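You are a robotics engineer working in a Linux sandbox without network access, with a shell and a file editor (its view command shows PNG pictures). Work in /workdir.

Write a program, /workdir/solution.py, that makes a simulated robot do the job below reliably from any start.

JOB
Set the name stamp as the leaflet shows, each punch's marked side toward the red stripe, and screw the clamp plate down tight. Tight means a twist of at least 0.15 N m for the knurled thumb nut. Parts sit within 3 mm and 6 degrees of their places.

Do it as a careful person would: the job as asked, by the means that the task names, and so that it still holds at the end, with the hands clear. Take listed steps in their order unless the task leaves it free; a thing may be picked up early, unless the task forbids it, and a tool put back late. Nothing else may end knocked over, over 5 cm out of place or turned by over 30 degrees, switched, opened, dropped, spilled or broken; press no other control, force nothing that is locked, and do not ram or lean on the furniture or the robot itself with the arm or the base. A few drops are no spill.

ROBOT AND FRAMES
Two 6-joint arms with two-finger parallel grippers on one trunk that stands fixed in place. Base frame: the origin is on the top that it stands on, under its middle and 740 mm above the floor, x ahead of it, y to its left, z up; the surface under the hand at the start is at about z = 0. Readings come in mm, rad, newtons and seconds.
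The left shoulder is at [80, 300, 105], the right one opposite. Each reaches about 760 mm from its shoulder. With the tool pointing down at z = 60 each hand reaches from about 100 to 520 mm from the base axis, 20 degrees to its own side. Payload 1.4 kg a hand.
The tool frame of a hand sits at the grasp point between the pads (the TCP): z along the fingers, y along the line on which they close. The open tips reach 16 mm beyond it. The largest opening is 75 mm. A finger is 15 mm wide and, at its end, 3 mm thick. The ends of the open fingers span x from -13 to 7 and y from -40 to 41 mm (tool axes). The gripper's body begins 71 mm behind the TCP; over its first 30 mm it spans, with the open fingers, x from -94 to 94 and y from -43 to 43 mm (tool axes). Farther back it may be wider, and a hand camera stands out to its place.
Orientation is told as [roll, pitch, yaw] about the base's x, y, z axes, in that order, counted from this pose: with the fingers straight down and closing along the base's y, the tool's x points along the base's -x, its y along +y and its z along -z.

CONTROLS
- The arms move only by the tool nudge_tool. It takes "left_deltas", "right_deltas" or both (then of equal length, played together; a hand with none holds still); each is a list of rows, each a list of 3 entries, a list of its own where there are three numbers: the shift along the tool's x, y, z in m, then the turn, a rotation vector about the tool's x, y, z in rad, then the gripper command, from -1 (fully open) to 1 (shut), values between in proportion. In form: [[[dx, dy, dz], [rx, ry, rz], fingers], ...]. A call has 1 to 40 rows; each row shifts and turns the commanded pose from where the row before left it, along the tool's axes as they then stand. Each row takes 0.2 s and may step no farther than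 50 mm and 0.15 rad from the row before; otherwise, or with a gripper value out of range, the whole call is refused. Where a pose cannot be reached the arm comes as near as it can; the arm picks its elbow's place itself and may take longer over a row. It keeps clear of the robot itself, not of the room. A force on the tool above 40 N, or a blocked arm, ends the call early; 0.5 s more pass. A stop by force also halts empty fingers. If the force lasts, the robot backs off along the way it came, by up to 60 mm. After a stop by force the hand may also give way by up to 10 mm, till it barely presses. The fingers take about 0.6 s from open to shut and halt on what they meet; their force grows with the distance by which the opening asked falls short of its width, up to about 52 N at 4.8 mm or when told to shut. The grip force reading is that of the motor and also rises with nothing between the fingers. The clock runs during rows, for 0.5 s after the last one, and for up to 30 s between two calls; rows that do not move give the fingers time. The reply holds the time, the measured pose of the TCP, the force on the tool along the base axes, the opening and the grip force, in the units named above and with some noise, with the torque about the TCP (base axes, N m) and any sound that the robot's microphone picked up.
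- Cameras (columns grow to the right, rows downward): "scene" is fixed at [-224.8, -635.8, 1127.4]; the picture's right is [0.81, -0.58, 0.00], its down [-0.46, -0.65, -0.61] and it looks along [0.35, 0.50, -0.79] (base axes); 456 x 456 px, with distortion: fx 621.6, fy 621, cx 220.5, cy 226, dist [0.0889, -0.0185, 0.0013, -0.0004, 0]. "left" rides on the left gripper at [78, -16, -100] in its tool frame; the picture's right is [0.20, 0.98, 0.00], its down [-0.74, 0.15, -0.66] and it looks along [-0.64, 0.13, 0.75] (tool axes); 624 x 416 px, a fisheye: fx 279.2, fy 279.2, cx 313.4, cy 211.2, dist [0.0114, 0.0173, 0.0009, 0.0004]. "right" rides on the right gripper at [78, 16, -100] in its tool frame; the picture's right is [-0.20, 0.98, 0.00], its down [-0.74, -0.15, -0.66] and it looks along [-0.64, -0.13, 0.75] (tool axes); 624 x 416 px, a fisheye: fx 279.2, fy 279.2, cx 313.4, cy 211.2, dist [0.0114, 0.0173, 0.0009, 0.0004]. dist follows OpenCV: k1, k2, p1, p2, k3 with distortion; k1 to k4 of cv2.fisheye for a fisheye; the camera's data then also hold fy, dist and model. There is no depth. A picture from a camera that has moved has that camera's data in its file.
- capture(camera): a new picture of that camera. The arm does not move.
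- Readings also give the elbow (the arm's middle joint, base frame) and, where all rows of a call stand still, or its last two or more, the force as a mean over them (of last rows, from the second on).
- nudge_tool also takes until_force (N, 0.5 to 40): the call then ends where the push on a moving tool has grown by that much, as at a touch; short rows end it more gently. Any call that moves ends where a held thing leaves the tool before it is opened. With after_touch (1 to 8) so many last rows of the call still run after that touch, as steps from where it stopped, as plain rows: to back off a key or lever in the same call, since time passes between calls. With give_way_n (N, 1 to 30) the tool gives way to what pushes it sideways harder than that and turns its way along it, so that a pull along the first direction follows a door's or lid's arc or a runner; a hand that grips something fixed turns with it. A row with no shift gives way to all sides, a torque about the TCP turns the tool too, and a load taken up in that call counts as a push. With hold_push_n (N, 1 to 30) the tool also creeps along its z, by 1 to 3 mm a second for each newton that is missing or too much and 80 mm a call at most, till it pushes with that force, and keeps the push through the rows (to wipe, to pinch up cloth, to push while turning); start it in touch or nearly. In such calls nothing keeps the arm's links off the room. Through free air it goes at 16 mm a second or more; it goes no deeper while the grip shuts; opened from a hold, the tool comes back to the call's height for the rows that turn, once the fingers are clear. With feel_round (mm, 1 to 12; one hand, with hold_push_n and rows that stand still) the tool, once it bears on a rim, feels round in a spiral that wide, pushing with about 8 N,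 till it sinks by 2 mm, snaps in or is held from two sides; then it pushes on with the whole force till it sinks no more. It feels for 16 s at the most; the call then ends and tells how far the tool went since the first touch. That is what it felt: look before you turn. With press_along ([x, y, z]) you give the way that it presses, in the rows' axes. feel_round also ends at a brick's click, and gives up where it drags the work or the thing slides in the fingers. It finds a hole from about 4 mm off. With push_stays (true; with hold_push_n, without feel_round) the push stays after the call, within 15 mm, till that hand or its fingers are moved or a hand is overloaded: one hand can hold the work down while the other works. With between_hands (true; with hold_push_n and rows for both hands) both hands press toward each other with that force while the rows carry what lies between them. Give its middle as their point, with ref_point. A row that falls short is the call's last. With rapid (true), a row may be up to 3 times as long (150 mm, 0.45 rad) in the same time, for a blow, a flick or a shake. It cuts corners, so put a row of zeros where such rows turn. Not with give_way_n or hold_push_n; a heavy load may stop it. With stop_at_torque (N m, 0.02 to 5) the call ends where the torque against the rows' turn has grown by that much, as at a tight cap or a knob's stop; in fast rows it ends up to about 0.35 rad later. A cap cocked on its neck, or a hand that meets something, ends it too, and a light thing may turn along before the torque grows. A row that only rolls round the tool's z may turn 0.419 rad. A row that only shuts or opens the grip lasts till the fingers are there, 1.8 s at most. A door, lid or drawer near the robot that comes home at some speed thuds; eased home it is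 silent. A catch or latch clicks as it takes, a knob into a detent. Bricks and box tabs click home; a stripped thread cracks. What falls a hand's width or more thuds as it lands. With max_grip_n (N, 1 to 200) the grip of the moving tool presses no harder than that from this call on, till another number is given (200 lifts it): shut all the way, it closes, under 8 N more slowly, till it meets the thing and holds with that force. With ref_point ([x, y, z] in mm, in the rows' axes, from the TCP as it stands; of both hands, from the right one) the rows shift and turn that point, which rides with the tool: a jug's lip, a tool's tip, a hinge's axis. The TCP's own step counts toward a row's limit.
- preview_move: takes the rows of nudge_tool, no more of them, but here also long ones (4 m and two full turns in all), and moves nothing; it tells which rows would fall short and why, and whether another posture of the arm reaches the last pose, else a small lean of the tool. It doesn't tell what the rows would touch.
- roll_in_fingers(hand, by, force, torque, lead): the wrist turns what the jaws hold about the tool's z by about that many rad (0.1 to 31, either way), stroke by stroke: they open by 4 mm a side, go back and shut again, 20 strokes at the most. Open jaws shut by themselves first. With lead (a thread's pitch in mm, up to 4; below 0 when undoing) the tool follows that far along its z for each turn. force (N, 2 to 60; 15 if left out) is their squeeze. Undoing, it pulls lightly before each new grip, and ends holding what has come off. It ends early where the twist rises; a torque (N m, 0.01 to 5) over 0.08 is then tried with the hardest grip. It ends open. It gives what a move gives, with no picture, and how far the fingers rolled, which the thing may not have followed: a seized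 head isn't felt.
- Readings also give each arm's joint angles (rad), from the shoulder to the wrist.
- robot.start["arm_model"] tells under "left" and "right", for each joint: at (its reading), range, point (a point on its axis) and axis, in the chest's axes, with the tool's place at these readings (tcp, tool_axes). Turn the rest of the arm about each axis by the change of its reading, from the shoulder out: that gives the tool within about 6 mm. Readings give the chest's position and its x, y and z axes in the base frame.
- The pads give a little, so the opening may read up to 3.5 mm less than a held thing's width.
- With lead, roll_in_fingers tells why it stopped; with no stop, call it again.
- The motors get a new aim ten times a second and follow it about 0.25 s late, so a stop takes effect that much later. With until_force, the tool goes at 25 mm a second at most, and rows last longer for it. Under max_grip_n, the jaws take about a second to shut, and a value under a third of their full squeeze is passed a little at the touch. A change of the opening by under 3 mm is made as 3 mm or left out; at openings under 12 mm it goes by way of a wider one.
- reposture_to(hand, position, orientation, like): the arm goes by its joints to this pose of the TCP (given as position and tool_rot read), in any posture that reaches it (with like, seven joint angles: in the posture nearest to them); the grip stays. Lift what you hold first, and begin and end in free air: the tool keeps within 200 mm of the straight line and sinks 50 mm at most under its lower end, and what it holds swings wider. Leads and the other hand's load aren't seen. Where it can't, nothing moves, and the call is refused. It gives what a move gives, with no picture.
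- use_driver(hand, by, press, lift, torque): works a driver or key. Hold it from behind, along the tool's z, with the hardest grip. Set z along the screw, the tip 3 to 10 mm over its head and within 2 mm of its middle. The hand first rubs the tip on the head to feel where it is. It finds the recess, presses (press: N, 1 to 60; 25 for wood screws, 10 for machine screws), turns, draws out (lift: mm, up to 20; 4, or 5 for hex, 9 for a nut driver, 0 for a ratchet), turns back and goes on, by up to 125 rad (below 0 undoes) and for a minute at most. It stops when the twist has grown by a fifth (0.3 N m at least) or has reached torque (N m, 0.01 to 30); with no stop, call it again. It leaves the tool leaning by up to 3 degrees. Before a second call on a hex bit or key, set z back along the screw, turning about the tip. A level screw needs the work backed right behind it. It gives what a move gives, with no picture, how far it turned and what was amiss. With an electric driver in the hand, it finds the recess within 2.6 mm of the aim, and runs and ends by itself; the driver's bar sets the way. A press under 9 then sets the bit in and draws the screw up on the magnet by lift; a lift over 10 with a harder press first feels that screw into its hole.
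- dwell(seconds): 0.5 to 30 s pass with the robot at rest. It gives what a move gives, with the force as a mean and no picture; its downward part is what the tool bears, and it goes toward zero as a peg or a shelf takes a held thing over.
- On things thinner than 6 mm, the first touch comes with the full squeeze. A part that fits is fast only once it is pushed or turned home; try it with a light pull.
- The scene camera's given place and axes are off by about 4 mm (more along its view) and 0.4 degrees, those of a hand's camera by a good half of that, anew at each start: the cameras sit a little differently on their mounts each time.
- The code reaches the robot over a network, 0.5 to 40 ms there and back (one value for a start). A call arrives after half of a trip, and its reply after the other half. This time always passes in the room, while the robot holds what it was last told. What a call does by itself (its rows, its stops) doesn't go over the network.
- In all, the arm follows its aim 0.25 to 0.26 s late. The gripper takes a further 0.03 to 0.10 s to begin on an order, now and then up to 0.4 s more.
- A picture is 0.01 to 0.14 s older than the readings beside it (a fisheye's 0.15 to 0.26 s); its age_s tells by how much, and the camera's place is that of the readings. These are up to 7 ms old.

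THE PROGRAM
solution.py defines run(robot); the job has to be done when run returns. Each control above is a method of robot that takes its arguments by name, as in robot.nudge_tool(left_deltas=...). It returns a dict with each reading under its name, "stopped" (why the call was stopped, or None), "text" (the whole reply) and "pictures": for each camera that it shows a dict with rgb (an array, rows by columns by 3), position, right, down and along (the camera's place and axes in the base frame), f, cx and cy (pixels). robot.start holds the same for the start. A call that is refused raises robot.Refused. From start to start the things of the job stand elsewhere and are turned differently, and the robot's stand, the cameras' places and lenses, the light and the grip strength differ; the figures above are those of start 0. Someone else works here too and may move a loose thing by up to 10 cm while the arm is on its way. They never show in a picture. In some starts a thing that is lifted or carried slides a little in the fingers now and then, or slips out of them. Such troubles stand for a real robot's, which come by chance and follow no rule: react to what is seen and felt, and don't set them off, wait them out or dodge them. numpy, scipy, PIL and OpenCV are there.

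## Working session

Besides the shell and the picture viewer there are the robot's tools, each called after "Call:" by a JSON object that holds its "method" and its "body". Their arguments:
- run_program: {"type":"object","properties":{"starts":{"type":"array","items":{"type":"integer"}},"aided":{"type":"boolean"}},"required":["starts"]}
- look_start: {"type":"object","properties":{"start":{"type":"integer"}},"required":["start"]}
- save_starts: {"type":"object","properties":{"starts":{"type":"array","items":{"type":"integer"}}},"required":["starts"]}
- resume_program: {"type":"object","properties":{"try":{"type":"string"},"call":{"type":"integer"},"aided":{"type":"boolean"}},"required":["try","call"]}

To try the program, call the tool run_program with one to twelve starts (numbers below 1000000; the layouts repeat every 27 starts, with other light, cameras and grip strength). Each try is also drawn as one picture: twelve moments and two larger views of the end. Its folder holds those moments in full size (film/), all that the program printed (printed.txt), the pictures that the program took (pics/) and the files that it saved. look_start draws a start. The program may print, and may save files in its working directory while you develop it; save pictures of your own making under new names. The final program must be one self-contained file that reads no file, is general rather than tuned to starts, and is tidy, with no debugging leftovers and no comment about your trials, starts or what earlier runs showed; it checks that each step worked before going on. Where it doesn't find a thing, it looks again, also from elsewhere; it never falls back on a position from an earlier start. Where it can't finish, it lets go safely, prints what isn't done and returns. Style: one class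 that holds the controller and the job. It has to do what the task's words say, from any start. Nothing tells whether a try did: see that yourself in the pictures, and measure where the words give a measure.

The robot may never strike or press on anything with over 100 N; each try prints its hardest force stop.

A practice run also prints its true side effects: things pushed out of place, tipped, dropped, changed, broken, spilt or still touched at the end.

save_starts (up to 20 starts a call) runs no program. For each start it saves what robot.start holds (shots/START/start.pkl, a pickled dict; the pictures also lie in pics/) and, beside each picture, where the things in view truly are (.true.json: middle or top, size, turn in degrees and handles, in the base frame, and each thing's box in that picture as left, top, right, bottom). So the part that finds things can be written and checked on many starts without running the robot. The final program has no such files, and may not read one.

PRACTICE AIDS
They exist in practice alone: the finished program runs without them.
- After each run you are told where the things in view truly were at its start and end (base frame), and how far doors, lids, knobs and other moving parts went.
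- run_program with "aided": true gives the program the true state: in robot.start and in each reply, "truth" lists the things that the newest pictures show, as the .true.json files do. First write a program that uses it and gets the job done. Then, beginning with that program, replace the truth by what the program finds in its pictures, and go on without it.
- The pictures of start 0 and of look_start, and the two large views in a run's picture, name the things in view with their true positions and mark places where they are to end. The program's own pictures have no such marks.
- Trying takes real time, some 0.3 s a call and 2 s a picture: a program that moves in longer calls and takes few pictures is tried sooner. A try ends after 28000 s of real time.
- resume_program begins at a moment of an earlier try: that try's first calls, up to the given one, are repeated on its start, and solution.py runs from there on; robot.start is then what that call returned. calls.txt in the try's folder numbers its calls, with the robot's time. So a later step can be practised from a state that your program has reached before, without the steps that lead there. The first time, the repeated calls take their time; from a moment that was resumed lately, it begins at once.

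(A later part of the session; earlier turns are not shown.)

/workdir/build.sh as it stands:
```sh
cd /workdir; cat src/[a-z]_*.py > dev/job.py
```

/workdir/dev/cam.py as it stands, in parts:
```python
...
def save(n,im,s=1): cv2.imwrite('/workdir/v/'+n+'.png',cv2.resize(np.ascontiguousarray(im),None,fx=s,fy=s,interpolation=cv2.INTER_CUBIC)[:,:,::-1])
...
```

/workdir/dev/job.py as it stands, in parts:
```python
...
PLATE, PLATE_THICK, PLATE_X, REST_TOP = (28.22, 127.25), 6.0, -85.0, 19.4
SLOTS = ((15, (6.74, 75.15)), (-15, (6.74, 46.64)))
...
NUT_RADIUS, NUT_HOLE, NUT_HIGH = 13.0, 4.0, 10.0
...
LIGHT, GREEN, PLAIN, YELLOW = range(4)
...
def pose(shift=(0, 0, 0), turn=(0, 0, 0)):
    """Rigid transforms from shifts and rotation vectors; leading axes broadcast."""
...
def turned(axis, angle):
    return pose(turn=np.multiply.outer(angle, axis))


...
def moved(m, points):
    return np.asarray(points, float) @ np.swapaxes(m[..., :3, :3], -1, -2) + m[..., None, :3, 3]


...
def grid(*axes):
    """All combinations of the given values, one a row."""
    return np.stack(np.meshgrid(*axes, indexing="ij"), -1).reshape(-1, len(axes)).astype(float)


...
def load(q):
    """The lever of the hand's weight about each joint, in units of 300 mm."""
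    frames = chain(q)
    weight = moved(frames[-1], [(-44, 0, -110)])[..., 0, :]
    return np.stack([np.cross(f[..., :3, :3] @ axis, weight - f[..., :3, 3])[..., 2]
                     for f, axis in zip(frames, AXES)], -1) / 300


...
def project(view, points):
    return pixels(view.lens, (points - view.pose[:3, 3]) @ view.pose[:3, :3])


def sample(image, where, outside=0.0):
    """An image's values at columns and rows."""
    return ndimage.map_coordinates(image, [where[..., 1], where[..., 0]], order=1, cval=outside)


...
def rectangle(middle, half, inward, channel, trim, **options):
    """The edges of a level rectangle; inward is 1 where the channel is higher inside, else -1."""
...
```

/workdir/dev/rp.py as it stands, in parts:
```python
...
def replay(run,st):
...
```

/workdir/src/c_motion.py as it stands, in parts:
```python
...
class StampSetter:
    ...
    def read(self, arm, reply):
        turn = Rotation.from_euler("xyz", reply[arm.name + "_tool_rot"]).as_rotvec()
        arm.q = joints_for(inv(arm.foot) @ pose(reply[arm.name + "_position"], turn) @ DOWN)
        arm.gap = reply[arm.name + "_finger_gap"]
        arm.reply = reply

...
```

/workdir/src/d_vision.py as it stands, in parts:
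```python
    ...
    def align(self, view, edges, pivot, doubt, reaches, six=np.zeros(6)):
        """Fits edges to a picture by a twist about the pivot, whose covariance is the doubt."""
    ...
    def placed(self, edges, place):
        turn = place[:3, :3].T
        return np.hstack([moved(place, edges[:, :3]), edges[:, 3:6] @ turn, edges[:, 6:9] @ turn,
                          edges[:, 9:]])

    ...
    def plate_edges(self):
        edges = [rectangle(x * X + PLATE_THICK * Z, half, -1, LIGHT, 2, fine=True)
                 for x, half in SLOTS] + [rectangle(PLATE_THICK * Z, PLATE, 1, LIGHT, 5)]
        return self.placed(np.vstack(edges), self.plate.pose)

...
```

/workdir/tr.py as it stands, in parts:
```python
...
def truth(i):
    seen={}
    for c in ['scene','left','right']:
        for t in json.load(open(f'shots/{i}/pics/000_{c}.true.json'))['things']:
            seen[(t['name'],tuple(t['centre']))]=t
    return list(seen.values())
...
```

```bash
cd /workdir && cat src/d_vision.py
```

```text
    # What stands where

    def ground(self, point):
        return MAT_TOP if (abs(point[:2]) < np.add(MAT, 2)).all() else 0.0

    def pocket(self, row, index):
        """The pose of a punch that sits in a pocket."""
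        x, letters = LINES[row]
        y = (index - (len(letters) - 1) / 2) * PITCH
        return self.holder @ pose((x, y, POCKET_FLOOR), -np.pi / 2 * Z)

    def boxes_of(self, thing, place=None):
        place = thing.pose if place is None else place
        if thing.kind == "punch":
            return [box(place, *FOOT), box(place, *SHANK[:3], 31)]
        if thing.kind == "plate":
            return [box(place, *PLATE, 0, PLATE_THICK)]
        return [box(place @ turned(Z, angle), NUT_RADIUS, 0.6 * NUT_RADIUS, 0, NUT_HIGH)
                for angle in np.pi / 3 * np.arange(3)]

    def fixtures(self):
        """Boxes around the studs, the plate's rests, the robot's mast and the feet of its arms."""
        solids = [box(self.base, 52, 52, 0, 90), box(self.base, 32, 32, 0, 600)]
        for arm in self.arms:
            foot = self.base @ arm.foot
            solids += [box(foot, 38, 102, 0, 5), box(foot, 45, 45, 0, 150),
                       box(self.holder @ pose((0, arm.side * STUD_Y, 0)), 4, 4, 28, STUD_TOP),
                       box(pose((PLATE_X, arm.side * 90, 0)), 42, 7, 0, REST_TOP)]
        return solids

    def solids(self, but=()):
        """Boxes around all that stands on the mat and the table."""
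        solids = self.fixtures() + [box(self.holder, *HOLDER, 0, HOLDER_TOP)]
        for thing in [self.plate, *self.things]:
            if thing.pose is not None and not any(thing is other for other in but):
                solids += self.boxes_of(thing)
        return solids

    def hidden(self, view, points, solids, grown=0.0):
        """Which points lie behind or in one of the solids, seen from the camera."""
        eye, hit = view.pose[:3, 3], np.zeros(len(points), bool)
        rays = (points - eye).astype(np.float32)
        for place, half in solids:
            start = (eye - place[:3, 3]) @ place[:3, :3]
            along = place[:3, :3].T.astype(np.float32) @ rays.T + 1e-6
            a, b = ((side * (half + grown) - start)[:, None].astype(np.float32) / along
                    for side in (-1, 1))
            enter, leave = np.minimum(a, b).max(0), np.maximum(a, b).min(0)
            hit |= (enter < leave) & (enter < 0.995) & (leave > 0)
        return hit

    # Pictures

    def hand_points(self, arm, gap, step):
        """Points on the hand in the tool frame, one array for each convex piece."""
        pieces = [(piece + gap / 2 * Y) * (1, side, 1)
                  for piece in skin(FINGER, step) for side in (1, -1)]
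        return pieces + skin(PALM, 2 * step) + skin(WRIST, 2 * step)

    def new_view(self, picture, place, arm=None):
        """A picture made ready for measuring, with the hand's own pixels masked."""
        rgb = cv2.GaussianBlur(picture["rgb"].astype(np.float32), (0, 0), 0.6)
        hand = np.zeros(rgb.shape[:2], np.uint8)
        if arm:
            for piece in self.hand_points(arm, arm.gap, 6):
                outline = pixels(picture, moved(inv(arm.camera), piece)).round().astype(np.int32)
                cv2.fillConvexPoly(hand, cv2.convexHull(outline), 1)
            grey = np.median(rgb[ndimage.binary_erosion(hand, iterations=8)], axis=0) + 5
            rgb *= grey.mean() / grey
        red, green, blue = rgb.transpose(2, 0, 1)
        light, top = (red + blue) / 2, np.maximum(np.maximum(red, green), blue)
        colour = (np.maximum(red, green) - np.minimum(red, blue)) / (top + 20)
        lit = cv2.erode((cv2.blur(top, (5, 5)) > 6).astype(np.float32), np.ones((9, 9)))
        return SimpleNamespace(
            lens=picture, pose=place, lit=lit, clear=lit * (1 - cv2.dilate(hand, np.ones((3, 3)))),
            channels=np.array([light, 200 * (green - red) / (green + red + 20),
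                               200 * colour + light / 2,
                               100 * (np.minimum(red, green) - blue) / (top + 20)]))

    def find_edges(self, view, edges, change, reach):
        """Searches across each edge point, so many pixels to both sides, for the steepest rise.
        Gives the pixels, the search directions, which points are in view and which were found."""
        at, ahead, aside = (project(view, moved(change, edges[:, :3] + step / 2))
                            for step in (0, edges[:, 3:6], edges[:, 6:9]))
        across = (ahead - at)[:, ::-1] * (1, -1)
        across *= (np.sign(((aside - at) * across).sum(1)) / (norm(across, axis=1) + 1e-9))[:, None]
        steps = np.arange(-reach - 1, reach + 1.1, 0.5)
        line = at[:, None] + steps[:, None] * across[:, None]
        where = np.broadcast_arrays(edges[:, 9:10], line[..., 1], line[..., 0])
        profile = ndimage.map_coordinates(view.channels, where, order=1, mode="nearest")
        rise = 2 * ndimage.gaussian_filter1d(profile, 1.5, order=1) * sample(view.clear, line)
        peak = rise[:, 2:-2].argmax(1) + 2
        before, best, after = (rise[np.arange(len(peak)), peak + i] for i in (-1, 0, 1))
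        offset = steps[peak] + np.clip((after - before) / (2 * best - before - after + 1e-6), -2, 2) / 4
        seen = sample(view.clear, at) > 0.99
        found = seen & (best > 5) & (best >= before) & (best >= after)
        return at + offset[:, None] * across, across, seen, found

    def align(self, view, edges, pivot, doubt, reaches, six=np.zeros(6)):
        """Fits edges to a picture by a twist about the pivot, whose covariance is the doubt."""
        to_pivot, nudges = inv(pivot), np.vstack([np.zeros(6), 1e-4 * np.eye(6)])
        for reach in reaches:
            change = pivot @ twisted(six) @ to_pivot
            target, across, seen, found = self.find_edges(view, edges, change, reach)
            found &= (edges[:, 10] == 0) | (reach <= 3)
            for width in np.maximum(0.5, reach / np.array([2, 3, 5])):
                at = project(view, moved(pivot @ twisted(six + nudges) @ to_pivot, edges[:, :3]))
                off = ((at - target) * across).sum(-1)
                slope = (off[1:] - off[0]) / 1e-4
                weighted = slope * found / (1 + (off[0] / width) ** 2) / max(1, reach / 3) ** 2
                left = doubt @ inv(np.eye(6) + weighted @ slope.T @ doubt)
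                six = left @ weighted @ (six @ slope - off[0])
        good = found & (abs(off[0]) < 1.2)
        return SimpleNamespace(six=six, doubt=left, change=pivot @ twisted(six) @ to_pivot,
                               seen=seen, good=good, share=good.sum() / max(seen.sum(), 10))

    def placed(self, edges, place):
        turn = place[:3, :3].T
        return np.hstack([moved(place, edges[:, :3]), edges[:, 3:6] @ turn, edges[:, 6:9] @ turn,
                          edges[:, 9:]])

    def mat_edges(self, view):
        edges = rectangle(MAT_TOP * Z, MAT, 1, GREEN, 4, step=8)
        edges[((view.pose[:3, 3] - edges[:, :3]) * edges[:, 6:9]).sum(1) < 0, 2] = 0
        return edges

    def holder_edges(self, view):
        """The holder's outline, and those rims of empty pockets whose wall faces the camera."""
        taken = [thing.seat for thing in self.things]
        edges = [self.placed(rectangle(HOLDER_TOP * Z, HOLDER, 1, LIGHT, 2), self.holder)]
        for seat in (seat for seat in SEATS if seat not in taken):
            rim = rectangle((HOLDER_TOP - POCKET_FLOOR) * Z, POCKET[::-1], -1, LIGHT, 2.5, fine=True)
            rim = self.placed(rim, self.pocket(*seat))
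            sight = rim[:, :3] - view.pose[:3, 3]
            edges.append(rim[(sight * rim[:, 6:9]).sum(1) > (sight ** 2).sum(1) / 700])
        return np.vstack(edges)

    def plate_edges(self):
        edges = [rectangle(x * X + PLATE_THICK * Z, half, -1, LIGHT, 2, fine=True)
                 for x, half in SLOTS] + [rectangle(PLATE_THICK * Z, PLATE, 1, LIGHT, 5)]
        return self.placed(np.vstack(edges), self.plate.pose)

    def in_sight(self, view, edges):
        inside = sample(view.lit, project(view, edges[:, :3])) > 0
        return edges[inside][~self.hidden(view, edges[inside, :3] + Z, self.solids())]

    def register(self, arm, view):
        """Finds the camera's true pose from the station's edges and calibrates the arm by it."""
        keep = np.exp(-abs(arm.q - arm.last_look).max() / 0.3)
        fade = np.r_[np.ones(30), np.full(6, keep)]
        arm.model, arm.last_look = arm.model * fade, arm.q
        arm.doubt = arm.doubt * np.outer(fade, fade) + np.diag(ARM_SPREAD ** 2 * (1.0001 - fade ** 2))
        models = arm.model + np.vstack([np.zeros(36), 1e-4 * np.eye(36)])
        cameras = self.tool(arm, model=models) @ arm.camera
        view.pose = cameras[0]
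        slope = twist(inv(cameras[1:]) @ view.pose).T / 1e-4
        doubt = slope @ arm.doubt @ slope.T
        parts = [self.mat_edges(view), self.holder_edges(view)]
        if self.plate.untouched:
            parts.append(self.plate_edges())
        edges = self.in_sight(view, np.vstack(parts))
        fit = self.align(view, edges, view.pose, doubt, (7, 3, 2))
        for guess in np.random.default_rng(0).multivariate_normal(np.zeros(6), doubt, 12):
            if fit.share > 0.65:
                break
            fit = max(fit, self.align(view, edges, view.pose, doubt, (30, 20, 14, 7, 3, 2), guess),
                      key=lambda fit: fit.share)
        view.sure = fit.share > 0.5 and fit.good.sum() > 30
        if view.sure:
            gain = arm.doubt @ slope.T @ inv(doubt)
            arm.doubt -= gain @ (doubt - fit.doubt) @ gain.T
            seen_from = inv(fit.change) @ view.pose
            for _ in range(2):
                arm.model += gain @ twist(inv(seen_from) @ self.tool(arm) @ arm.camera)
            view.pose = seen_from
        return fit

    def look(self, arm):
        picture = self.robot.capture(camera=arm.name)["pictures"][arm.name]
        view = self.new_view(picture, None, arm)
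        if arm.held:
            arm.held.pose = self.tool(arm) @ arm.held.grasp
        view.fit = self.register(arm, view)
        if arm.held:
            arm.held.pose = self.tool(arm) @ arm.held.grasp
        return view

    def mount_camera(self, arm):
        """Finds where the camera sits on the hand, from the open fingers in the first picture."""
        view = self.new_view(self.robot.start["pictures"][arm.name], arm.camera, arm)
        view.clear = view.lit
        edges = np.vstack([edge(*((np.array([a, b]) + arm.gap / 2 * Y) * (1, side, 1)),
                                out * (1, side, 1), PLAIN, step=2)
                           for a, b, out in FINGER_EDGES for side in (1, -1)])
        fit = self.align(view, edges, np.eye(4), np.diag([5.0, 4, 6, 0, 0, 0]), (10, 5, 2))
        if fit.share > 0.6:
            arm.camera = inv(fit.change) @ arm.camera
        return fit

    # Letters

    def letter_patterns(self):
        """Each letter at each turn as seen on a small disc, and the part that its face covers."""
        disc = grid(np.arange(-7, 7.1, 0.7), np.arange(-7, 7.1, 0.7), 0)
        disc = disc[norm(disc, axis=1) < 7.4]
        angles = np.radians(np.arange(0, 360, 6))
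        local = moved(turned(Z, -angles), disc)
        face = np.tile((abs(local[..., :2]) < (6.8, 5.7)).all(-1), (len(STROKES), 1))
        face = face / face.sum(1, keepdims=True)
        ink = np.vstack([stroke_image(letter, local, 0.45) for letter in STROKES])
        ink -= (ink * face).sum(1, keepdims=True)
        ink *= face / np.sqrt((ink ** 2 * face).sum(1, keepdims=True))
        return SimpleNamespace(disc=disc, angles=angles, face=face.T, ink=ink.T)

    def guess_letter(self, view, middle):
        """The letter and the pose of the upright punch whose face best matches near a point."""
        patterns, middles = self.patterns, middle + grid(range(-2, 3), range(-2, 3), 0)
        patches = sample(view.channels[LIGHT], project(view, middles[:, None] + patterns.disc))
        spread = np.sqrt(abs(patches ** 2 @ patterns.face - (patches @ patterns.face) ** 2))
        match = (patches @ patterns.ink / (spread + 2)).reshape(len(middles), len(STROKES), -1)
        at, letter, angle = np.unravel_index(match.argmax(), match.shape)
        place = pose(middles[at] - FACE_Z * Z, patterns.angles[angle] * Z)
        return list(STROKES)[letter], place, match.max()

    def fit_letter(self, view, letter, place):
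        """Shifts and turns a punch in the plane of its face till its letter matches the picture.
        Gives the pose and the correlation."""
        points = grid(np.arange(-6.5, 6.6, 0.5), np.arange(-5.5, 5.6, 0.5), FACE_Z)
        ink = stroke_image(letter, points, 0.2 + norm(view.pose[:3, 3] - place[:3, 3]) / 900)
        nudges = twisted(np.vstack([np.zeros(6), np.diag([.2, .2, 0, 0, 0, .04])[[0, 1, 5]]]))
        for _ in range(6):
            at = project(view, moved(place @ nudges, points))
            shown = sample(view.clear, at[0]) > 0.99
            if shown.mean() < 0.35:
                return place, 0.0
            light = sample(view.channels[LIGHT], at[:, shown])
            terms = np.column_stack([*(light[0] - light[1:]), ink[shown], np.ones(shown.sum())])
            step = np.clip(np.linalg.lstsq(terms, light[0], rcond=None)[0][:3], -4, 4)
            place = place @ pose((.2 * step[0], .2 * step[1], 0), .04 * step[2] * Z)
        return place, np.corrcoef(light[0] + 1e-3 * ink[shown], ink[shown])[0, 1]

    def read_letter(self, view, middle):
        letter, place, match = self.guess_letter(view, middle)
        if match > 0.55:
            letter, place, _ = self.guess_letter(view, place[:3, 3] + FACE_Z * Z)
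            place, match = self.fit_letter(view, letter, place)
        return letter, place, match

    def letters_in(self, view):
        """The upright punches that a picture shows from above: letter, pose and correlation."""
        eye, height = view.pose[:3, 3], MAT_TOP + FACE_Z
        span = min(1.4 * (eye[2] - height), 240)
        xs, ys = (np.arange(max(c - span, -half - 70), min(c + span, half + 70))
                  for c, half in zip(eye, MAT))
        points = plane(xs, ys, height)
        at = project(view, points)
        light = sample(view.channels[LIGHT], at).astype(np.float32)
        around = cv2.morphologyEx(light, cv2.MORPH_OPEN, np.ones((6, 6)))
        white = cv2.blur((light - around) / (around + 40), (10, 10))
        white = cv2.GaussianBlur(white, (0, 0), 2) * sample(view.clear, at)
        peaks = (white == cv2.dilate(white, np.ones((13, 13)))) & (white > 0.15)
        middles = points[peaks][np.argsort(-white[peaks])]
        metal = [box(self.holder, *HOLDER, 0, HOLDER_TOP), *self.boxes_of(self.plate)]
        found = []
        for middle in middles[~self.hidden(view, middles - 12 * Z, metal, 1)][:24]:
            middle = eye + (middle - eye) * (self.ground(middle) + FACE_Z - eye[2]) / (height - eye[2])
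            letter, place, match = self.read_letter(view, middle)
            if match > 0.88 and all(norm(place[:3, 3] - other[1][:3, 3]) > 8 for other in found):
                found.append((letter, place, match))
        return found

    # Nuts

    def nut_edges(self, view, place):
        """The outline that a nut shows to the camera, and the rim of its hole."""
        eye, edges = moved(inv(place), [view.pose[:3, 3]])[0], []
        for out in moved(turned(Z, np.radians(np.arange(0, 360, 7.5))), [X])[:, 0]:
            z = 0 if eye @ out > NUT_RADIUS else NUT_HIGH
            edges += [np.r_[NUT_RADIUS * out + z * Z, np.cross(Z, out), -out, YELLOW, 0],
                      np.r_[NUT_HOLE * out + NUT_HIGH * Z, np.cross(Z, out), out, LIGHT, 1]]
        return self.placed(np.array(edges), place)

    def fit_nut(self, view, place, spread=(3, 3, 0, 0, 0, 0)):
        """Gives a nut's pose, and the share of its edges that match."""
        fit = self.align(view, self.nut_edges(view, place), place, np.diag(np.square(spread)), (9, 4, 2))
        return fit.change @ place, fit.share
```

```bash
cd /workdir && cat src/e_room.py dev/ex.py solution.py; ls dev runs
```

```text
    # Keeping clear of things

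    def relief(self, but=()):
        """A height map with a cell per mm, in layers that are grown sideways more and more."""
        heights = np.zeros(2 * RELIEF_SPAN, np.float32)
        solids = [box(np.eye(4), *MAT, 0, MAT_TOP)] + self.solids(but)
        for points in sorted(map(corners, solids), key=lambda points: points[:, 2].max()):
            outline = (points[:, :2] + RELIEF_SPAN)[:, ::-1].round().astype(np.int32)
            cv2.fillConvexPoly(heights, cv2.convexHull(outline), points[:, 2].max())
        return np.dstack([cv2.dilate(heights, cv2.getStructuringElement(
            cv2.MORPH_ELLIPSE, (2 * grown + 1, 2 * grown + 1))) for grown in RELIEF_GROWTH])

    def clearance(self, relief, places, points):
        """For each pose, about how far the points that ride with it stay from everything."""
        at = moved(places, points)
        cells = np.clip(at[..., :2] + RELIEF_SPAN + 0.5, 0, 2 * RELIEF_SPAN - 1).astype(int)
        above = (at[..., 2:] - relief[cells[..., 0], cells[..., 1]]).min(-2)
        room = np.maximum(above, np.r_[-np.inf, RELIEF_GROWTH[:-1]]).min(-1)
        sheet = moved(inv(self.leaflet.pose), at)
        beside = abs(sheet[..., 1]) - self.leaflet.half
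        return np.minimum(room, np.maximum(-sheet[..., 0] - 2, beside - 8).min(-1))

    def outline(self, arm, opening):
        """Points on the whole hand, in the tool frame."""
        camera = np.vstack(skin(CAMERA, 14)) * (1, arm.side, 1)
        tips = [(piece + opening / 2 * Y) * (1, side, 1)
                for piece in skin(FINGER[:2], 5) for side in (1, -1)]
        return np.vstack([camera, *tips, *self.hand_points(arm, opening, 13)])

    def travel(self, arm, goal, step=40.0):
        """Takes the arm to the goal's link angles on the lowest arc that clears everything."""
        for other in self.arms:
            if other is not arm and not other.parked:
                self.park(other)
        self.arc(arm, goal, step)

    def arc(self, arm, goal, step):
        if np.isnan(goal).any():
            raise Trouble("a pose is out of reach")
        if arm.astray:
            self.resync(arm)
        start, points = self.links(arm), self.outline(arm, max(arm.opening, arm.gap))
        if arm.held:
            points = np.vstack([points, *(moved(solid[0], grid(*[np.linspace(-h, h, int(h / 6) + 2)
                                                                 for h in solid[1]]))
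                                          for solid in self.boxes_of(arm.held, arm.held.grasp))])
        relief, s = self.relief(but=[arm.held]), np.linspace(0, 1, 61)[:, None]
        ahead = np.clip(s * 1.3 - 0.15, 0, 1)
        ahead, bump = ahead ** 2 * (3 - 2 * ahead), np.sin(np.pi / 2 * np.clip(4 - abs(8 * s - 4), 0, 1))
        best = None
        for rise in (0, .04, .08, .13, .2, .3, .45):
            path = start + (goal - start) * (ahead if rise else s) - rise * bump * np.eye(6)[1]
            tools = self.tool(arm, path)
            room = self.clearance(relief, tools, points)
            gone = np.r_[0, np.cumsum(norm(np.diff(moved(tools, points[::40]), axis=0), axis=2).max(1))]
            needed = np.minimum(11, np.minimum(min(room[0], 3) - 2 + gone / 8,
                                               min(room[-1], 3) - 2 + (gone[-1] - gone) / 8))
            if best is None or (room - needed).min() > best[0] + 1:
                best = (room - needed).min(), path, gone
            if best[0] >= 0:
                break
        spare, path, gone = best
        if spare < -8:
            raise Trouble("there is no clear way for the hand")
        marks = gone[-1] * eased(gone[-1] / step + 3)
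        self.drive(arm, np.column_stack([np.interp(marks, gone, joint) for joint in path.T]))

    def park(self, arm):
        self.arc(arm, np.array([0.35 * arm.side, 0.0, 1.55, 1.35, 0, 0]), 40.0)
        arm.parked = True

    def find_station(self):
        """Finds the mat in the scene camera, which tells roughly where the robot stands."""
        picture = self.robot.capture(camera="scene")["pictures"]["scene"]
        view = self.new_view(picture, camera_pose(picture))
        points = plane(np.arange(-100, 800, 4), np.arange(-800, 800, 4), MAT_TOP)
        green = view.channels[GREEN] - np.percentile(view.channels[GREEN], 94) + 25
        green = np.clip(sample(green, project(view, points)), -15, 15)
        patches = [(2, 0, 0, *MAT), (-1, 0, 0, *np.add(MAT, 40)), (-2, HOLDER_X, 0, *HOLDER),
                   (-2, PLATE_X, 0, *PLATE)]
        mat, score = best_place(points, green, patches, np.radians(np.arange(-20, 20.1, 1)))
        self.base = inv(mat @ pose(-MAT_TOP * Z))
        return score
import sys,pickle,time,os; sys.path.insert(0,'/workdir/dev')
from job import *
np.set_printoptions(precision=2,suppress=True,linewidth=200)
def G(quarter,lean,shift=0): return pose((shift,0,22.5))@turned(Z,quarter*np.pi/2)@DOWN@turned(Y,-np.radians(lean))@pose(-10*Z)
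class E(StampSetter):
    n=0
    def say(s,*a): print(*a,file=open('log.txt','a'))
    def snap(s,v,name,at=None):
        im=v.lens['rgb']
        if at is not None:
            u=project(v,at).round().astype(int); u=np.clip(u,(80,60),(543,355)); im=cv2.resize(im[u[1]-60:u[1]+60,u[0]-80:u[0]+80],None,fx=2.5,fy=2.5,interpolation=cv2.INTER_CUBIC)
        s.n+=1; cv2.imwrite('%03d_%s.png'%(s.n,name),(255*(im/255.)**.7).astype(np.uint8)[:,:,::-1])
    def scan(s,v):
        for l,p,c in s.letters_in(v):
            if c<.93: continue
            t=[t for t in s.things if norm(t.pose[:3,3]-p[:3,3])<12]
            if not t: s.things.append(SimpleNamespace(kind='punch',pose=p,letter=l,seat=None,c=c))
            elif c>t[0].c: t[0].pose,t[0].letter,t[0].c=p,l,c
    def begin(s,arm):
        for a in s.arms: s.mount_camera(a)
        for a in s.arms: s.park(a)
        s.find_station()
        for x,y,yaw,lean in((-20,230,0,-10),(60,230,-.5,0),(-30,100,-1.5,10),(30,60,-1.5,20),(-80,200,.6,-10),(0,250,-1.5,0)):
            s.travel(arm,s.links_for(arm,pose((x,y*arm.side,100),yaw*arm.side*Z)@DOWN@turned(Y,-np.radians(lean)))); v=s.look(arm); s.scan(v)
        s.say([(t.letter,t.pose[:2,3].round().tolist(),round(np.degrees(heading(t.pose)))) for t in s.things])
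    def take(s,arm,g):
        best=None
        for t in s.things:
            if t.seat: continue
            for flip in (0,np.pi):
                tool=t.pose@turned(Z,flip)@g
                if np.isnan(s.links_for(arm,np.array([tool,pose(HOVER*Z)@tool]))).any(): continue
                r=s.clearance(s.relief(but=[t]),tool[None],s.outline(arm,26))[0]
                if r>6 and t.letter not in 'EKL' and best is None: best=t,flip
        t,flip=best; g=turned(Z,flip)@g; arm.opening=26.
        s.travel(arm,s.links_for(arm,pose(HOVER*Z)@t.pose@g)); e0=twist(inv(pose(HOVER*Z)@t.pose@g)@s.tool(arm))[:3]
        v=s.look(arm); p,c=s.fit_letter(v,t.letter,t.pose); s.say('hover',t.letter,e0,twist(inv(t.pose)@p),c); t.pose=p; s.snap(v,'hover',p[:3,3]+20*Z)
        s.glide(arm,t.pose@g); e0=twist(inv(t.pose@g)@s.tool(arm))[:3]; e=s.settle(arm,t.pose@g,1.); s.grip(arm,0)
        v=s.look(arm); p,c=s.fit_letter(v,t.letter,t.pose); s.snap(v,'held',p[:3,3]+20*Z)
        tool=s.tool(arm); y=tool[:3,1]*np.sign(tool[:3,1]@p[:3,1]); z=Z-y*(y@Z); z/=norm(z); P=np.eye(4); P[:3,:3]=np.column_stack([np.cross(y,z),y,z]); P[:3,3]=p[:3,3]+FACE_Z*(Z-z)
        t.grasp=inv(tool)@P; arm.held=t; t.flip=flip
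        s.say('closed',e0,e,arm.gap,'moved',twist(inv(t.pose)@p),c,'pads vs letter',twist(inv(P)@p)[3:]*57.3,'grasp',twist(g@t.grasp),'y',moved(t.grasp,[22*Z])[0,1])
        s.glide(arm,pose(HOVER*Z)@tool,step=8); return t
import sys; sys.path.insert(0,'/workdir/dev')
from ex import *
def run(robot):
    s=E(robot); arm=s.arms[0]; s.begin(arm); t=s.take(arm,G(0,20)); rng=np.random.default_rng(0)
    seat=s.pocket(0,5); top=seat[:3,3]+11*Z; R=pose(turn=(-np.pi/2+t.flip)*Z); ig=inv(t.grasp)
    corner=np.array([-8.8,7.3,0]); pc=np.array([-9.3,7.8,0]); c=np.array([-1,1,0.])
    def P(off,tilt=0): return pose(top+pc+off,tilt*np.radians([-10,-8,0]))@pose(-corner)@R
    def state(tag):
        p=s.tool(arm)@t.grasp@inv(R); s.say('   ',tag,'corner',moved(p,[corner])[0]-top-pc,'rot',twist(p)[3:]*57.3,'F',arm.reply['left_contact_force'])
    def check(tag):
        v=s.look(arm); p=s.tool(arm)@t.grasp; q,cc=s.fit_letter(v,t.letter,p); s.snap(v,tag,top+10*Z); state(tag+' letter off %s %.2f'%(twist(inv(p)@q)[:2],cc))
    s.travel(arm,s.links_for(arm,P(-.5*c+20*Z)@ig)); check('above')
    for mode,err in (('direct',(0,0)),('direct',(0,0)),('tilt',(0,0)),('tilt',(1.2,1.2)),('tilt',(-1.2,-1.2)),('tilt',(1.2,-1.2)),('feel',(1.5,1.5)),('feel',(-1.5,1))):
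        e=np.r_[err,0]; s.say(mode,err)
        if mode!='tilt':
            s.glide(arm,P(e-.5*c+3*Z)@ig); check('near'); s.settle(arm,P(e-.5*c+2.5*Z)@ig,.4); state('settled')
            if mode=='direct': s.glide(arm,P(e-.5*c-8*Z)@ig,step=1.5,free=False)
            else:
                d=s.tool(arm)[:3,:3].T@-Z; s.send(arm,[arm.aim]*3,hold_push_n=8,feel_round=4,press_along=d.tolist()); arm.aim=arm.q; arm.astray=True
                s.say([l for l in arm.reply['text'].split('\n') if ':' not in l[:22] or 'feel' in l],arm.reply['clock'])
        else:
            s.glide(arm,P(e-2.8*c+3*Z,1)@ig); check('near'); s.settle(arm,P(e-2.8*c+2.5*Z,1)@ig,.6); state('settled')
            s.glide(arm,P(e-2.8*c-1.8*Z,1)@ig,step=1.5,free=False); state('down')
            s.glide(arm,P(e+2*c-2.5*Z,1)@ig,step=1.5,free=False); state('slid')
            s.glide(arm,P(e+2*c-4*Z,0)@ig,step=3,free=False); state('upright')
            s.glide(arm,P(e-9*Z,0)@ig,step=1.5,free=False)
        check('end')
        s.glide(arm,pose(18*Z)@s.tool(arm),free=False)
        if arm.astray: s.resync(arm)
        s.glide(arm,P(-.5*c+12*Z)@ig)
dev:
__pycache__
ba.pkl
ba.py
cam.py
ctl.py
err.py
err2.py
ex.py
fr.py
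hv.py
job.py
kin.py
lf.py
pf.py
pv.py
rp.py
sheet.py
t1.py
tex.pkl

runs:
003_start19
004_start0
005_start0
006_start0
007_start0
007_start14
007_start25
008_start19
009_start0
010_start3
011_start3
012_start25
```

View /workdir/start0/pics/000_scene.png

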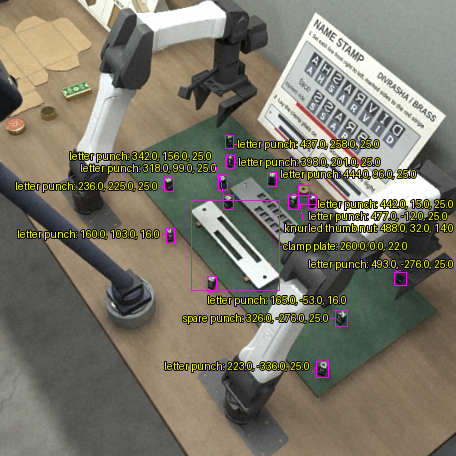

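```bash
cd /workdir && cat tr.py dev/rp.py dev/cam.py dev/sheet.py; ls runs/007_start0 runs/012_start25 | head -80; cat runs/012_start25/log.txt | head -30; python3 -c "
import json
d=json.load(open('shots/0/pics/000_scene.true.json'))
print(json.dumps(d)[:1800])"
```

```text
import json
def truth(i):
    seen={}
    for c in ['scene','left','right']:
        for t in json.load(open(f'shots/{i}/pics/000_{c}.true.json'))['things']:
            seen[(t['name'],tuple(t['centre']))]=t
    return list(seen.values())
if __name__=='__main__':
  import collections
  for i in range(27):
    T=truth(i)
    print(i,dict(collections.Counter(t['name'] for t in T)))
    for t in T:
        if 'punch' not in t['name'] or t['tilt']!=0: print('    ',t['name'],t['centre'],t['size'],t['yaw'],t['tilt'],t['foot_top_z'], {k:v for k,v in t.items() if k not in ('name','centre','size','yaw','tilt','foot_top_z','box')} or '')
import sys,pickle,time; sys.path.insert(0,'/workdir/dev')
from job import *
import cam
np.set_printoptions(precision=2,suppress=True,linewidth=200)
def replay(run,st):
    log=pickle.load(open(f'runs/{run}/log.pkl','rb')); T={}
    for x in log:
        if x[0]=='pic':
            for t in x[2].get('truth') or []: T[t['name'],tuple(t['centre'])]=t
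    T=list(T.values()); pl=[t for t in T if t['name']=='clamp plate'][0]['centre']; o=np.array([pl[0]+85,pl[1],0])
    j=StampSetter(SimpleNamespace(start=pickle.load(open(f'shots/{st}/start.pkl','rb')))); j.base=pose(-o+[6,-5,0])
    for t in T: t['c']=np.array(t['centre'])-o
    for arm in j.arms: j.mount_camera(arm)
    V=[]
    for x in log:
        if x[0]=='mv':
            arm=j.arms[x[1]=='right']; j.read(arm,x[3]); s=arm.side; c=x[2]; aim=np.array([-s*c[0],c[1],c[2],c[3],-s*(c[4]-np.pi/2),-s*c[5]]); arm.way=np.sign(aim-arm.q)
        elif x[1]!='scene':
            arm=j.arms[x[1]=='right']; v=j.new_view(x[2]['pictures'][x[1]],None,arm); v.fit=j.register(arm,v); v.arm=arm; V.append(v)
    return j,T,V
if __name__=='__main__':
  for run,st in(('007_start0',0),('007_start14',14),('007_start25',25)):
    t0=time.time(); j,T,V=replay(run,st); t1=time.time()
    print(run,'t',(t1-t0)/len(V),'share',np.percentile([v.fit.share for v in V],[0,10,50]),'unsure',[i for i,v in enumerate(V) if not v.sure],'innov',np.percentile([norm(v.fit.six[:3]) for v in V],[50,90,100]),np.percentile([norm(v.fit.six[3:])*1e3 for v in V],[50,90,100]))
    P=[t for t in T if 'punch' in t['name'] and not t['tilt']]; false=[]
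    for v in V:
        for l,p,c in j.letters_in(v):
            t=min(P,key=lambda t:norm(t['c'][:2]-p[:2,3]))
            if norm(t['c'][:2]-p[:2,3])<4: t.setdefault('o',[]).append((l,c,*(p[:2,3]-t['c'][:2]),(np.degrees(heading(p))-t['yaw']+90)%180-90,norm(v.pose[:3,3]-p[:3,3]))); t.setdefault('r',[]).append((v.pose[:3,3],p[:3,3]+FACE_Z*Z,c))
            elif l not in 'ELK' or abs(p[0,3]+19)>4: false.append((round(float(c),2),l,p[:2,3].round().tolist()))
    print('t',(time.time()-t1)/len(V),'false',sorted(false)[::-1][:8])
    for t in P:
        o=t.get('o',[]); g=np.array([x[1:] for x in o if x[1]>.8]).reshape(-1,5)
        r=[x for x in t.get('r',[]) if x[2]>.94]; A=np.eye(3)*1e-6; b=np.zeros(3)
        for e,p,c in r: d=(p-e)/norm(p-e); Q=np.eye(3)-np.outer(d,d); A+=Q; b+=Q@p
        x=np.linalg.solve(A,b); print(t['c'],''.join(x[0] for x in o),*( (g.std(0)[1:4],) if len(g) else ()),x-t['c']*[1,1,0] if np.linalg.eigvalsh(A)[0]>.4 else '')
import numpy as np, cv2, pickle
from kin import *
def campose(p):
    R=np.array([p['right'],p['down'],p['along']]).T
    U,_,V=np.linalg.svd(R); return T(U@V,p['position'])
def proj(p,M,X):
    c=(np.asarray(X,float)-M[:3,3])@M[:3,:3]; d=p['dist']
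    if p['model']=='fisheye':
        r=np.hypot(c[...,0],c[...,1])+1e-9; th=np.arctan2(r,c[...,2]); t2=th*th
        k=th*(1+t2*(d[0]+t2*(d[1]+t2*(d[2]+t2*d[3]))))/r
        x,y=c[...,0]*k,c[...,1]*k
    else:
        a,b=c[...,0]/c[...,2],c[...,1]/c[...,2]; r2=a*a+b*b; k=1+r2*(d[0]+r2*(d[1]+r2*d[4]))
        x=a*k+2*d[2]*a*b+d[3]*(r2+2*a*a); y=b*k+d[2]*(r2+2*b*b)+2*d[3]*a*b
    return np.stack([p['f']*x+p['cx'],p['fy']*y+p['cy']],-1)
def ortho(p,M,z,x0,x1,y0,y1,s):
    xs=np.arange(x1,x0,-1/s); ys=np.arange(y1,y0,-1/s)
    X=np.stack(np.broadcast_arrays(xs[:,None],ys[None,:],z),-1); uv=proj(p,M,X).astype(np.float32)
    return cv2.remap(p['rgb'],uv[...,0],uv[...,1],cv2.INTER_CUBIC)
def pics(run):
    return [(c,r['pictures'][c],last,r.get('truth')) for k,c,r,last in pickle.load(open(run+'/log.pkl','rb')) if k=='pic']
def save(n,im,s=1): cv2.imwrite('/workdir/v/'+n+'.png',cv2.resize(np.ascontiguousarray(im),None,fx=s,fy=s,interpolation=cv2.INTER_CUBIC)[:,:,::-1])
def grid(ims,n):
    ims=list(ims)+[np.zeros_like(ims[0])]*(-len(ims)%n)
    return np.vstack([np.hstack(ims[i:i+n]) for i in range(0,len(ims),n)])
import sys,glob,cv2,numpy as np
fs=sorted(glob.glob(sys.argv[1])); n=int(sys.argv[2]) if len(sys.argv)>2 else 4; sc=float(sys.argv[3]) if len(sys.argv)>3 else 1
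I=[cv2.imread(f) for f in fs]; I=[cv2.resize(i,I[0].shape[1::-1]) for i in I]
for i,f in zip(I,fs): cv2.putText(i,f.split('/')[-1][:-4],(3,16),0,.55,(0,255,255),2)
I+=[np.zeros_like(I[0])]*(-len(I)%n)
cv2.imwrite('/workdir/v/a.png',cv2.resize(np.vstack([np.hstack(I[i:i+n]) for i in range(0,len(I),n)]),None,fx=sc,fy=sc,interpolation=cv2.INTER_AREA))
runs/007_start0:
calls.txt
film
film.png
log.pkl
pics
printed.txt
solution.py

runs/012_start25:
001_hover.png
002_held.png
003_above.png
004_near.png
005_end.png
006_near.png
007_end.png
008_near.png
009_end.png
010_near.png
011_end.png
012_near.png
013_end.png
014_near.png
015_end.png
016_near.png
017_end.png
018_near.png
019_end.png
calls.txt
film
film.png
log.txt
pics
printed.txt
solution.py
[('R', [-74.0, 335.0], 158), ('S', [38.0, 232.0], 68), ('A', [-32.0, 149.0], -22), ('A', [34.0, 314.0], 53), ('R', [147.0, 173.0], 56), ('V', [-149.0, 339.0], -166)]
hover R [ 0.37  0.02 -0.28] [ 1.29  0.77  0.    0.    0.   -0.  ] 0.9342814835021036
closed [-0.35  0.03  0.34] 0.4904621649889312 10.8 moved [ 0.  0.  0.  0.  0. -0.] 0.0 pads vs letter [-0.08  0.    0.6 ] grasp [ 0.61  0.31  0.29 -0.   -0.   -0.  ] y -0.3149923477128602
    above letter off [ 0. -0.] 0.00 corner [-0.7  -2.02 20.52] rot [-0.3   0.2  -0.05] F [-7.2, 3.7, -2.9]
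direct (0, 0)
    near letter off [0. 0.] 0.00 corner [0.73 0.46 2.43] rot [ 0.38  0.08 -0.07] F [1.0, -1.3, 3.0]
    settled corner [ 0.81 -0.02  2.24] rot [-0.2   0.27  0.31] F [7.0, -4.4, 0.4]
    end letter off [-0. -0.] 0.00 corner [ 0.62  0.09 -7.29] rot [ 0.21 -0.23  0.31] F [1.2, 0.1, 3.6]
direct (0, 0)
    near letter off [0. 0.] 0.00 corner [-1.68 -1.59  3.43] rot [-0.14  0.26  0.15] F [-0.2, -0.6, 1.7]
    settled corner [ 1.1  -0.35  2.38] rot [ 0.16 -0.18 -0.39] F [-4.9, 3.3, -3.0]
    end letter off [0. 0.] 0.00 corner [ 0.11 -0.32 -5.85] rot [ 0.18 -0.13 -0.1 ] F [1.8, 1.2, 3.5]
tilt (0, 0)
    near letter off [-0.  0.] 0.00 corner [ 2.43 -2.22  3.92] rot [-9.77 -7.81 -0.07] F [5.6, -3.1, 0.4]
    settled corner [ 2.59 -3.28  2.54] rot [-10.04  -7.88  -0.14] F [0.1, 0.0, 1.9]
    down corner [ 1.05 -2.25 -2.83] rot [-10.04  -7.87  -0.07] F [2.0, 1.4, 3.9]
    slid corner [ 0.95  0.25 -1.81] rot [-10.18  -8.52  -0.09] F [4.8, -5.2, 0.7]
    upright corner [ 0.6  -0.32 -2.78] rot [-0.66 -0.93 -0.01] F [-6.0, 5.4, -2.8]
    end letter off [0. 0.] 0.00 corner [ 0.1   0.06 -5.45] rot [-0.26 -0.36  0.18] F [-4.6, 3.8, -1.2]
tilt (1.2, 1.2)
    near letter off [-0.  0.] 0.00 corner [ 3.62 -1.11  1.8 ] rot [-10.02  -7.61  -0.11] F [5.5, -4.7, 0.2]
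    settled corner [ 5.06 -2.    3.45] rot [-10.18  -8.26   0.13] F [-5.0, 1.2, -1.6]
    down corner [ 4.06 -1.3  -2.15] rot [-10.05  -7.92   0.11] F [0.4, -1.1, 2.4]
    slid corner [ 0.41  0.5  -1.2 ] rot [-10.29  -8.15  -0.02] F [7.0, -4.8, 0.7]
    upright corner [ 0.39 -0.03 -4.12] rot [-0.81 -0.56 -0.12] F [-6.7, 3.7, -2.6]
    end letter off [-0.  0.] 0.00 corner [ 0.13  0.02 -7.67] rot [-0.48  0.02 -0.08] F [-6.1, 3.8, -1.5]
tilt (-1.2, -1.2)
    near letter off [ 0. -0.] 0.00 corner [ 1.21 -4.41  3.21] rot [-9.78 -7.77 -0.09] F [5.6, -3.9, 0.2]
    settled corner [ 1.21 -3.72  0.75] rot [-9.85 -8.01 -0.14] F [-6.8, 2.3, -1.5]
    down corner [ 1.54 -4.07 -1.27] rot [-10.06  -7.93  -0.11] F [-0.4, -1.2, 3.0]
{"time_s": 0.0, "things": [{"name": "letter punch", "centre": [223.0, -336.0, 25.0], "size": [15.0, 18.0, 31.0], "yaw": -54.0, "tilt": 0, "foot_top_z": [9.0, 40.0], "box": [316, 361, 328, 377]}, {"name": "letter punch", "centre": [398.0, 201.0, 25.0], "size": [15.0, 18.0, 31.0], "yaw": -53.0, "tilt": 0, "foot_top_z": [9.0, 40.0], "box": [226, 155, 234, 168]}, {"name": "letter punch", "centre": [160.0, 103.0, 16.0], "size": [15.0, 18.0, 31.0], "yaw": -21.0, "tilt": 0, "foot_top_z": [0.0, 31.0], "box": [166, 228, 174, 243]}, {"name": "letter punch", "centre": [318.0, 99.0, 25.0], "size": [15.0, 18.0, 31.0], "yaw": 90.0, "tilt": 0, "foot_top_z": [9.0, 40.0], "box": [223, 195, 233, 209]}, {"name": "letter punch", "centre": [342.0, 156.0, 25.0], "size": [15.0, 18.0, 31.0], "yaw": 174.0, "tilt": 0, "foot_top_z": [9.0, 40.0], "box": [218, 175, 227, 190]}, {"name": "letter punch", "centre": [493.0, -276.0, 25.0], "size": [15.0, 18.0, 31.0], "yaw": 100.0, "tilt": 0, "foot_top_z": [9.0, 40.0], "box": [394, 272, 406, 285]}, {"name": "letter punch", "centre": [437.0, 258.0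, 25.0], "size": [15.0, 18.0, 31.0], "yaw": -17.0, "tilt": 0, "foot_top_z": [9.0, 40.0], "box": [225, 135, 233, 148]}, {"name": "letter punch", "centre": [444.0, 96.0, 25.0], "size": [15.0, 18.0, 31.0], "yaw": 41.0, "tilt": 0, "foot_top_z": [9.0, 40.0], "box": [267, 172, 276, 186]}, {"name": "letter punch", "centre": [236.0, 225.0, 25.0], "size": [15.0, 18.0, 31.0], "yaw": 177.0, "tilt": 0, "foot_top_z": [9.0, 40.0], "box": [164, 177, 173, 191]}, {"name": "letter punch", "centre": [477.0, -12.0, 25.0], "size": [15.0, 18.0, 31.0], "yaw": -133.0, "tilt": 0, "foot_top_z": [9.0, 40.0], "box": [308, 195, 316, 208]}, {"name": "letter punch", "centre": [165.0, -53.0, 16.0], "size": [15.0, 18.0, 31.0], "yaw": -60.0, "tilt
```

```bash
cd /workdir && cat > dev/lay.py <<'E'
import sys; sys.path.insert(0,'/workdir')
from tr import *
import numpy as np
for i in range(27):
    T=truth(i); pl=[t for t in T if t['name']=='clamp plate']
    o=np.array(pl[0]['centre'])+[85,0,0] if pl else np.zeros(3)
    n=sum(t['name']=='letter punch' for t in T)
    print(i,'mat',o[:2].astype(int).tolist(),'pyaw',pl[0]['yaw'] if pl else None,'n',n,'nuts',[(np.array(t['centre'])[:2].astype(int).tolist(),t['tilt']) for t in T if 'nut' in t['name']],'lying',[(np.array(t['centre']).astype(int).tolist(),int(t['yaw']),t['tilt']) for t in T if 'punch' in t['name'] and t['tilt']])
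E
python3 dev/lay.py; cat runs/012_start25/printed.txt | head; tail -5 runs/012_start25/calls.txt
```

```text
0 mat [345, 0] pyaw -90.0 n 12 nuts [([488, 32], 0), ([467, -143], 0)] lying []
1 mat [295, 100] pyaw -90.0 n 13 nuts [([428, 273], 0), ([403, 63], 0)] lying []
2 mat [345, 50] pyaw -90.0 n 13 nuts [([419, 222], 0), ([464, -95], 0)] lying [([158, 193, 8], 92, 100)]
3 mat [345, -50] pyaw -90.0 n 13 nuts [([504, 170], 0), ([478, -86], 0)] lying [([536, -320, 8], 90, 100)]
4 mat [345, 50] pyaw -90.0 n 13 nuts [([489, -14], 0), ([498, -97], 0)] lying [([543, 330, 8], 97, 100), ([164, 14, 8], 180, 90)]
5 mat [345, 50] pyaw -90.0 n 13 nuts [([479, 87], 0), ([465, -39], 0)] lying []
6 mat [345, 50] pyaw -90.0 n 13 nuts [([392, 285], 0), ([454, -83], 0)] lying [([151, -203, 8], 153, 90), ([146, -33, 8], -92, 100), ([279, 456, 8], 16, 90)]
7 mat [295, 0] pyaw -90.0 n 13 nuts [([403, 123], 0), ([389, -126], 0)] lying []
8 mat [345, 150] pyaw -90.0 n 13 nuts [([459, 236], 0), ([458, -23], 0)] lying [([528, 224, 8], -135, 90)]
9 mat [295, 0] pyaw -90.0 n 13 nuts [([386, 225], 0), ([403, -155], 0)] lying [([102, -155, 8], -95, 90)]
10 mat [345, 100] pyaw -90.0 n 13 nuts [([447, 28], 0), ([438, 112], 0)] lying [([152, 95, 8], -68, 90)]
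11 mat [345, 50] pyaw -90.0 n 13 nuts [([501, 51], 0), ([486, -19], 0)] lying [([145, -215, 8], -103, 100)]
12 mat [295, 50] pyaw -90.0 n 13 nuts [([402, 219], 0), ([426, -23], 0)] lying []
13 mat [295, 0] pyaw -90.0 n 13 nuts [([450, 52], 0), ([439, -228], 0)] lying [([105, -30, 8], -97, 90)]
14 mat [295, 0] pyaw -90.0 n 13 nuts [([442, 140], 0), ([429, -200], 0)] lying [([102, -179, 8], 69, 90), ([93, 130, 8], -134, 90), ([105, 191, 8], 76, 100), ([101, -105, 8], -91, 100)]
15 mat [345, 50] pyaw -90.0 n 13 nuts [([443, 21], 0), ([436, 123], 0)] lying [([162, -279, 8], 145, 90)]
16 mat [345, 50] pyaw -90.0 n 13 nuts [([421, 239], 0), ([489, -150], 0)] lying []
17 mat [295, -50] pyaw -90.0 n 13 nuts [([459, 97], 40), ([371, -246], 0)] lying []
18 mat [295, 0] pyaw -90.0 n 13 nuts [([313, 229], 0), ([459, 20], 42)] lying []
19 mat [295, -100] pyaw -90.0 n 13 nuts [([435, 17], 0), ([447, -235], 0)] lying [([105, -63, 8], 92, 100)]
20 mat [345, 50] pyaw -90.0 n 13 nuts [([498, 215], 0), ([450, 79], 0)] lying [([155, 74, 8], 4, 90), ([144, -205, 8], -80, 90)]
21 mat [345, -50] pyaw -90.0 n 13 nuts [([467, -52], 0), ([476, -207], 0)] lying []
22 mat [345, 150] pyaw -90.0 n 13 nuts [([467, 207], 0), ([423, -31], 0)] lying [([148, 467, 8], 161, 90)]
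23 mat [345, -50] pyaw -90.0 n 13 nuts [([466, 178], 0), ([477, -160], 0)] lying []
24 mat [345, -50] pyaw -90.0 n 13 nuts [([325, 132], 0), ([400, -220], 0)] lying []
25 mat [345, 50] pyaw -90.0 n 13 nuts [([437, 278], 0), ([475, -34], 0)] lying [([521, 105, 8], 83, 90), ([152, -128, 8], 70, 100)]
26 mat [295, 0] pyaw -90.0 n 13 nuts [([395, 200], 0), ([406, 21], 0)] lying [([203, -401, 8], -14, 100)]
114 176.5 s nudge_tool
115 176.5 s capture
116 178.3 s nudge_tool
117 179.1 s reposture_to
118 180.4 s nudge_tool
```

```bash
cd /workdir && python3 - <<'E'
import re
p='src/d_vision.py'; s=open(p).read()
s=s.replace('''    def plate_edges(self):
        edges = [rectangle(x * X + PLATE_THICK * Z, half, -1, LIGHT, 2, fine=True)
                 for x, half in SLOTS] + [rectangle(PLATE_THICK * Z, PLATE, 1, LIGHT, 5)]
        return self.placed(np.vstack(edges), self.plate.pose)
''','''    def plate_edges(self, place):
        edges = [rectangle(x * X + PLATE_THICK * Z, half, -1, LIGHT, 2, fine=True)
                 for x, half in SLOTS] + [rectangle(PLATE_THICK * Z, PLATE, 1, LIGHT, 5)]
        return self.placed(np.vstack(edges), place)
''').replace("parts.append(self.plate_edges())","parts.append(self.plate_edges(self.plate.pose))")
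a=s.index("    # Nuts")
s=s[:a]+'''    # The nuts and the plate

    def fit_nut(self, view, place, spread=(3, 3, 0, 0, 0, 0)):
        """Fits the rim and the hole of a nut's top. Gives its pose and the share that matches."""
        outs = moved(turned(Z, np.radians(np.arange(0, 360, 7.5))), [X])[:, 0]
        edges = [np.r_[radius * out + NUT_HIGH * Z, np.cross(Z, out), side * out, YELLOW, side > 0]
                 for radius, side in ((NUT_RADIUS, -1), (NUT_HOLE, 1)) for out in outs]
        fit = self.align(view, self.placed(np.array(edges), place), place,
                         np.diag(np.square(spread)), (9, 4, 2))
        return fit.change @ place, fit.share

    def fit_plate(self, view, place, spread=(2, 2, 0, 0, 0, .02)):
        fit = self.align(view, self.plate_edges(place), place, np.diag(np.square(spread)), (9, 3, 2))
        return fit.change @ place, fit.share
'''
open(p,'w').write(s)
E
sh build.sh
cat > dev/t2.py <<'E'
from rp import *
ims=[]
for run,st in(('007_start0',0),('007_start14',14),('007_start25',25)):
    j,T,V=replay(run,st)
    for t in T:
        if 'nut' not in t['name']: continue
        p0=pose((*t['c'][:2],9.2)); o=[]
        for v in V:
            d=p0[:3,3]-v.pose[:3,3]
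            if norm(d)<230 and -d[2]/norm(d)>.55 and sample(v.clear,project(v,p0[None,:3,3]+10*Z))[0]>.9:
                p,c=j.fit_nut(v,p0@pose((1.5,-1,0))); o.append((*(p[:2,3]-p0[:2,3]),c,*(-d[:2]/d[2])))
                if len(ims)<24 and len(o)%3==1:
                    u=project(v,p[:3,3]+8*Z).round().astype(int); 
                    M=np.array([[1/4,0,u[0]-25],[0,1/4,u[1]-25]]); im=cv2.warpAffine(v.lens['rgb'],M,(200,200),flags=cv2.INTER_CUBIC|cv2.WARP_INVERSE_MAP)
                    for r in (13,4):
                        for q in project(v,moved(p,[(r*np.cos(a),r*np.sin(a),10) for a in np.arange(0,6.28,.26)])): cv2.circle(im,tuple(((q-u+25)*4).round().astype(int)),1,(255,0,255),-1)
                    ims.append(im)
        o=np.array(o).reshape(-1,5); print(st,t['c'],len(o),o.mean(0),o.std(0),o[:,2].min() if len(o) else 0)
cam.save('a',cam.grid(ims,6))
E
python3 dev/t2.py
```

```text
0 [143.  32.  14.] 1 [-4.88 -2.1   0.27  0.76  0.33] [0. 0. 0. 0. 0.] 0.2708333333333333
0 [ 122. -143.   14.] 1 [-0.91 -0.42  0.29  0.33  0.31] [0. 0. 0. 0. 0.] 0.2916666666666667
14 [147. 140.  14.] 1 [-1.1  -0.1   0.43  0.21  0.12] [0. 0. 0. 0. 0.] 0.4270833333333333
14 [ 134. -200.   14.] 0 [nan nan nan nan nan] [nan nan nan nan nan] 0
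25 [ 92. 228.  14.] 3 [0.7  0.09 0.38 0.54 0.04] [0.08 0.75 0.11 0.08 0.42] 0.3020833333333333
25 [130. -84.  14.] 0 [nan nan nan nan nan] [nan nan nan nan nan] 0/workdir/dev/t2.py:18: RuntimeWarning: Mean of empty slice.
  o=np.array(o).reshape(-1,5); print(st,t['c'],len(o),o.mean(0),o.std(0),o[:,2].min() if len(o) else 0)
numpy/_core/_methods.py:136: RuntimeWarning: invalid value encountered in divide
  ret = um.true_divide(
numpy/_core/_methods.py:222: RuntimeWarning: Degrees of freedom <= 0 for slice
  ret = _var(a, axis=axis, dtype=dtype, out=out, ddof=ddof,
numpy/_core/_methods.py:180: RuntimeWarning: invalid value encountered in divide
  arrmean = um.true_divide(arrmean, div, out=arrmean,
numpy/_core/_methods.py:211: RuntimeWarning: invalid value encountered in divide
  ret = um.true_divide(
```

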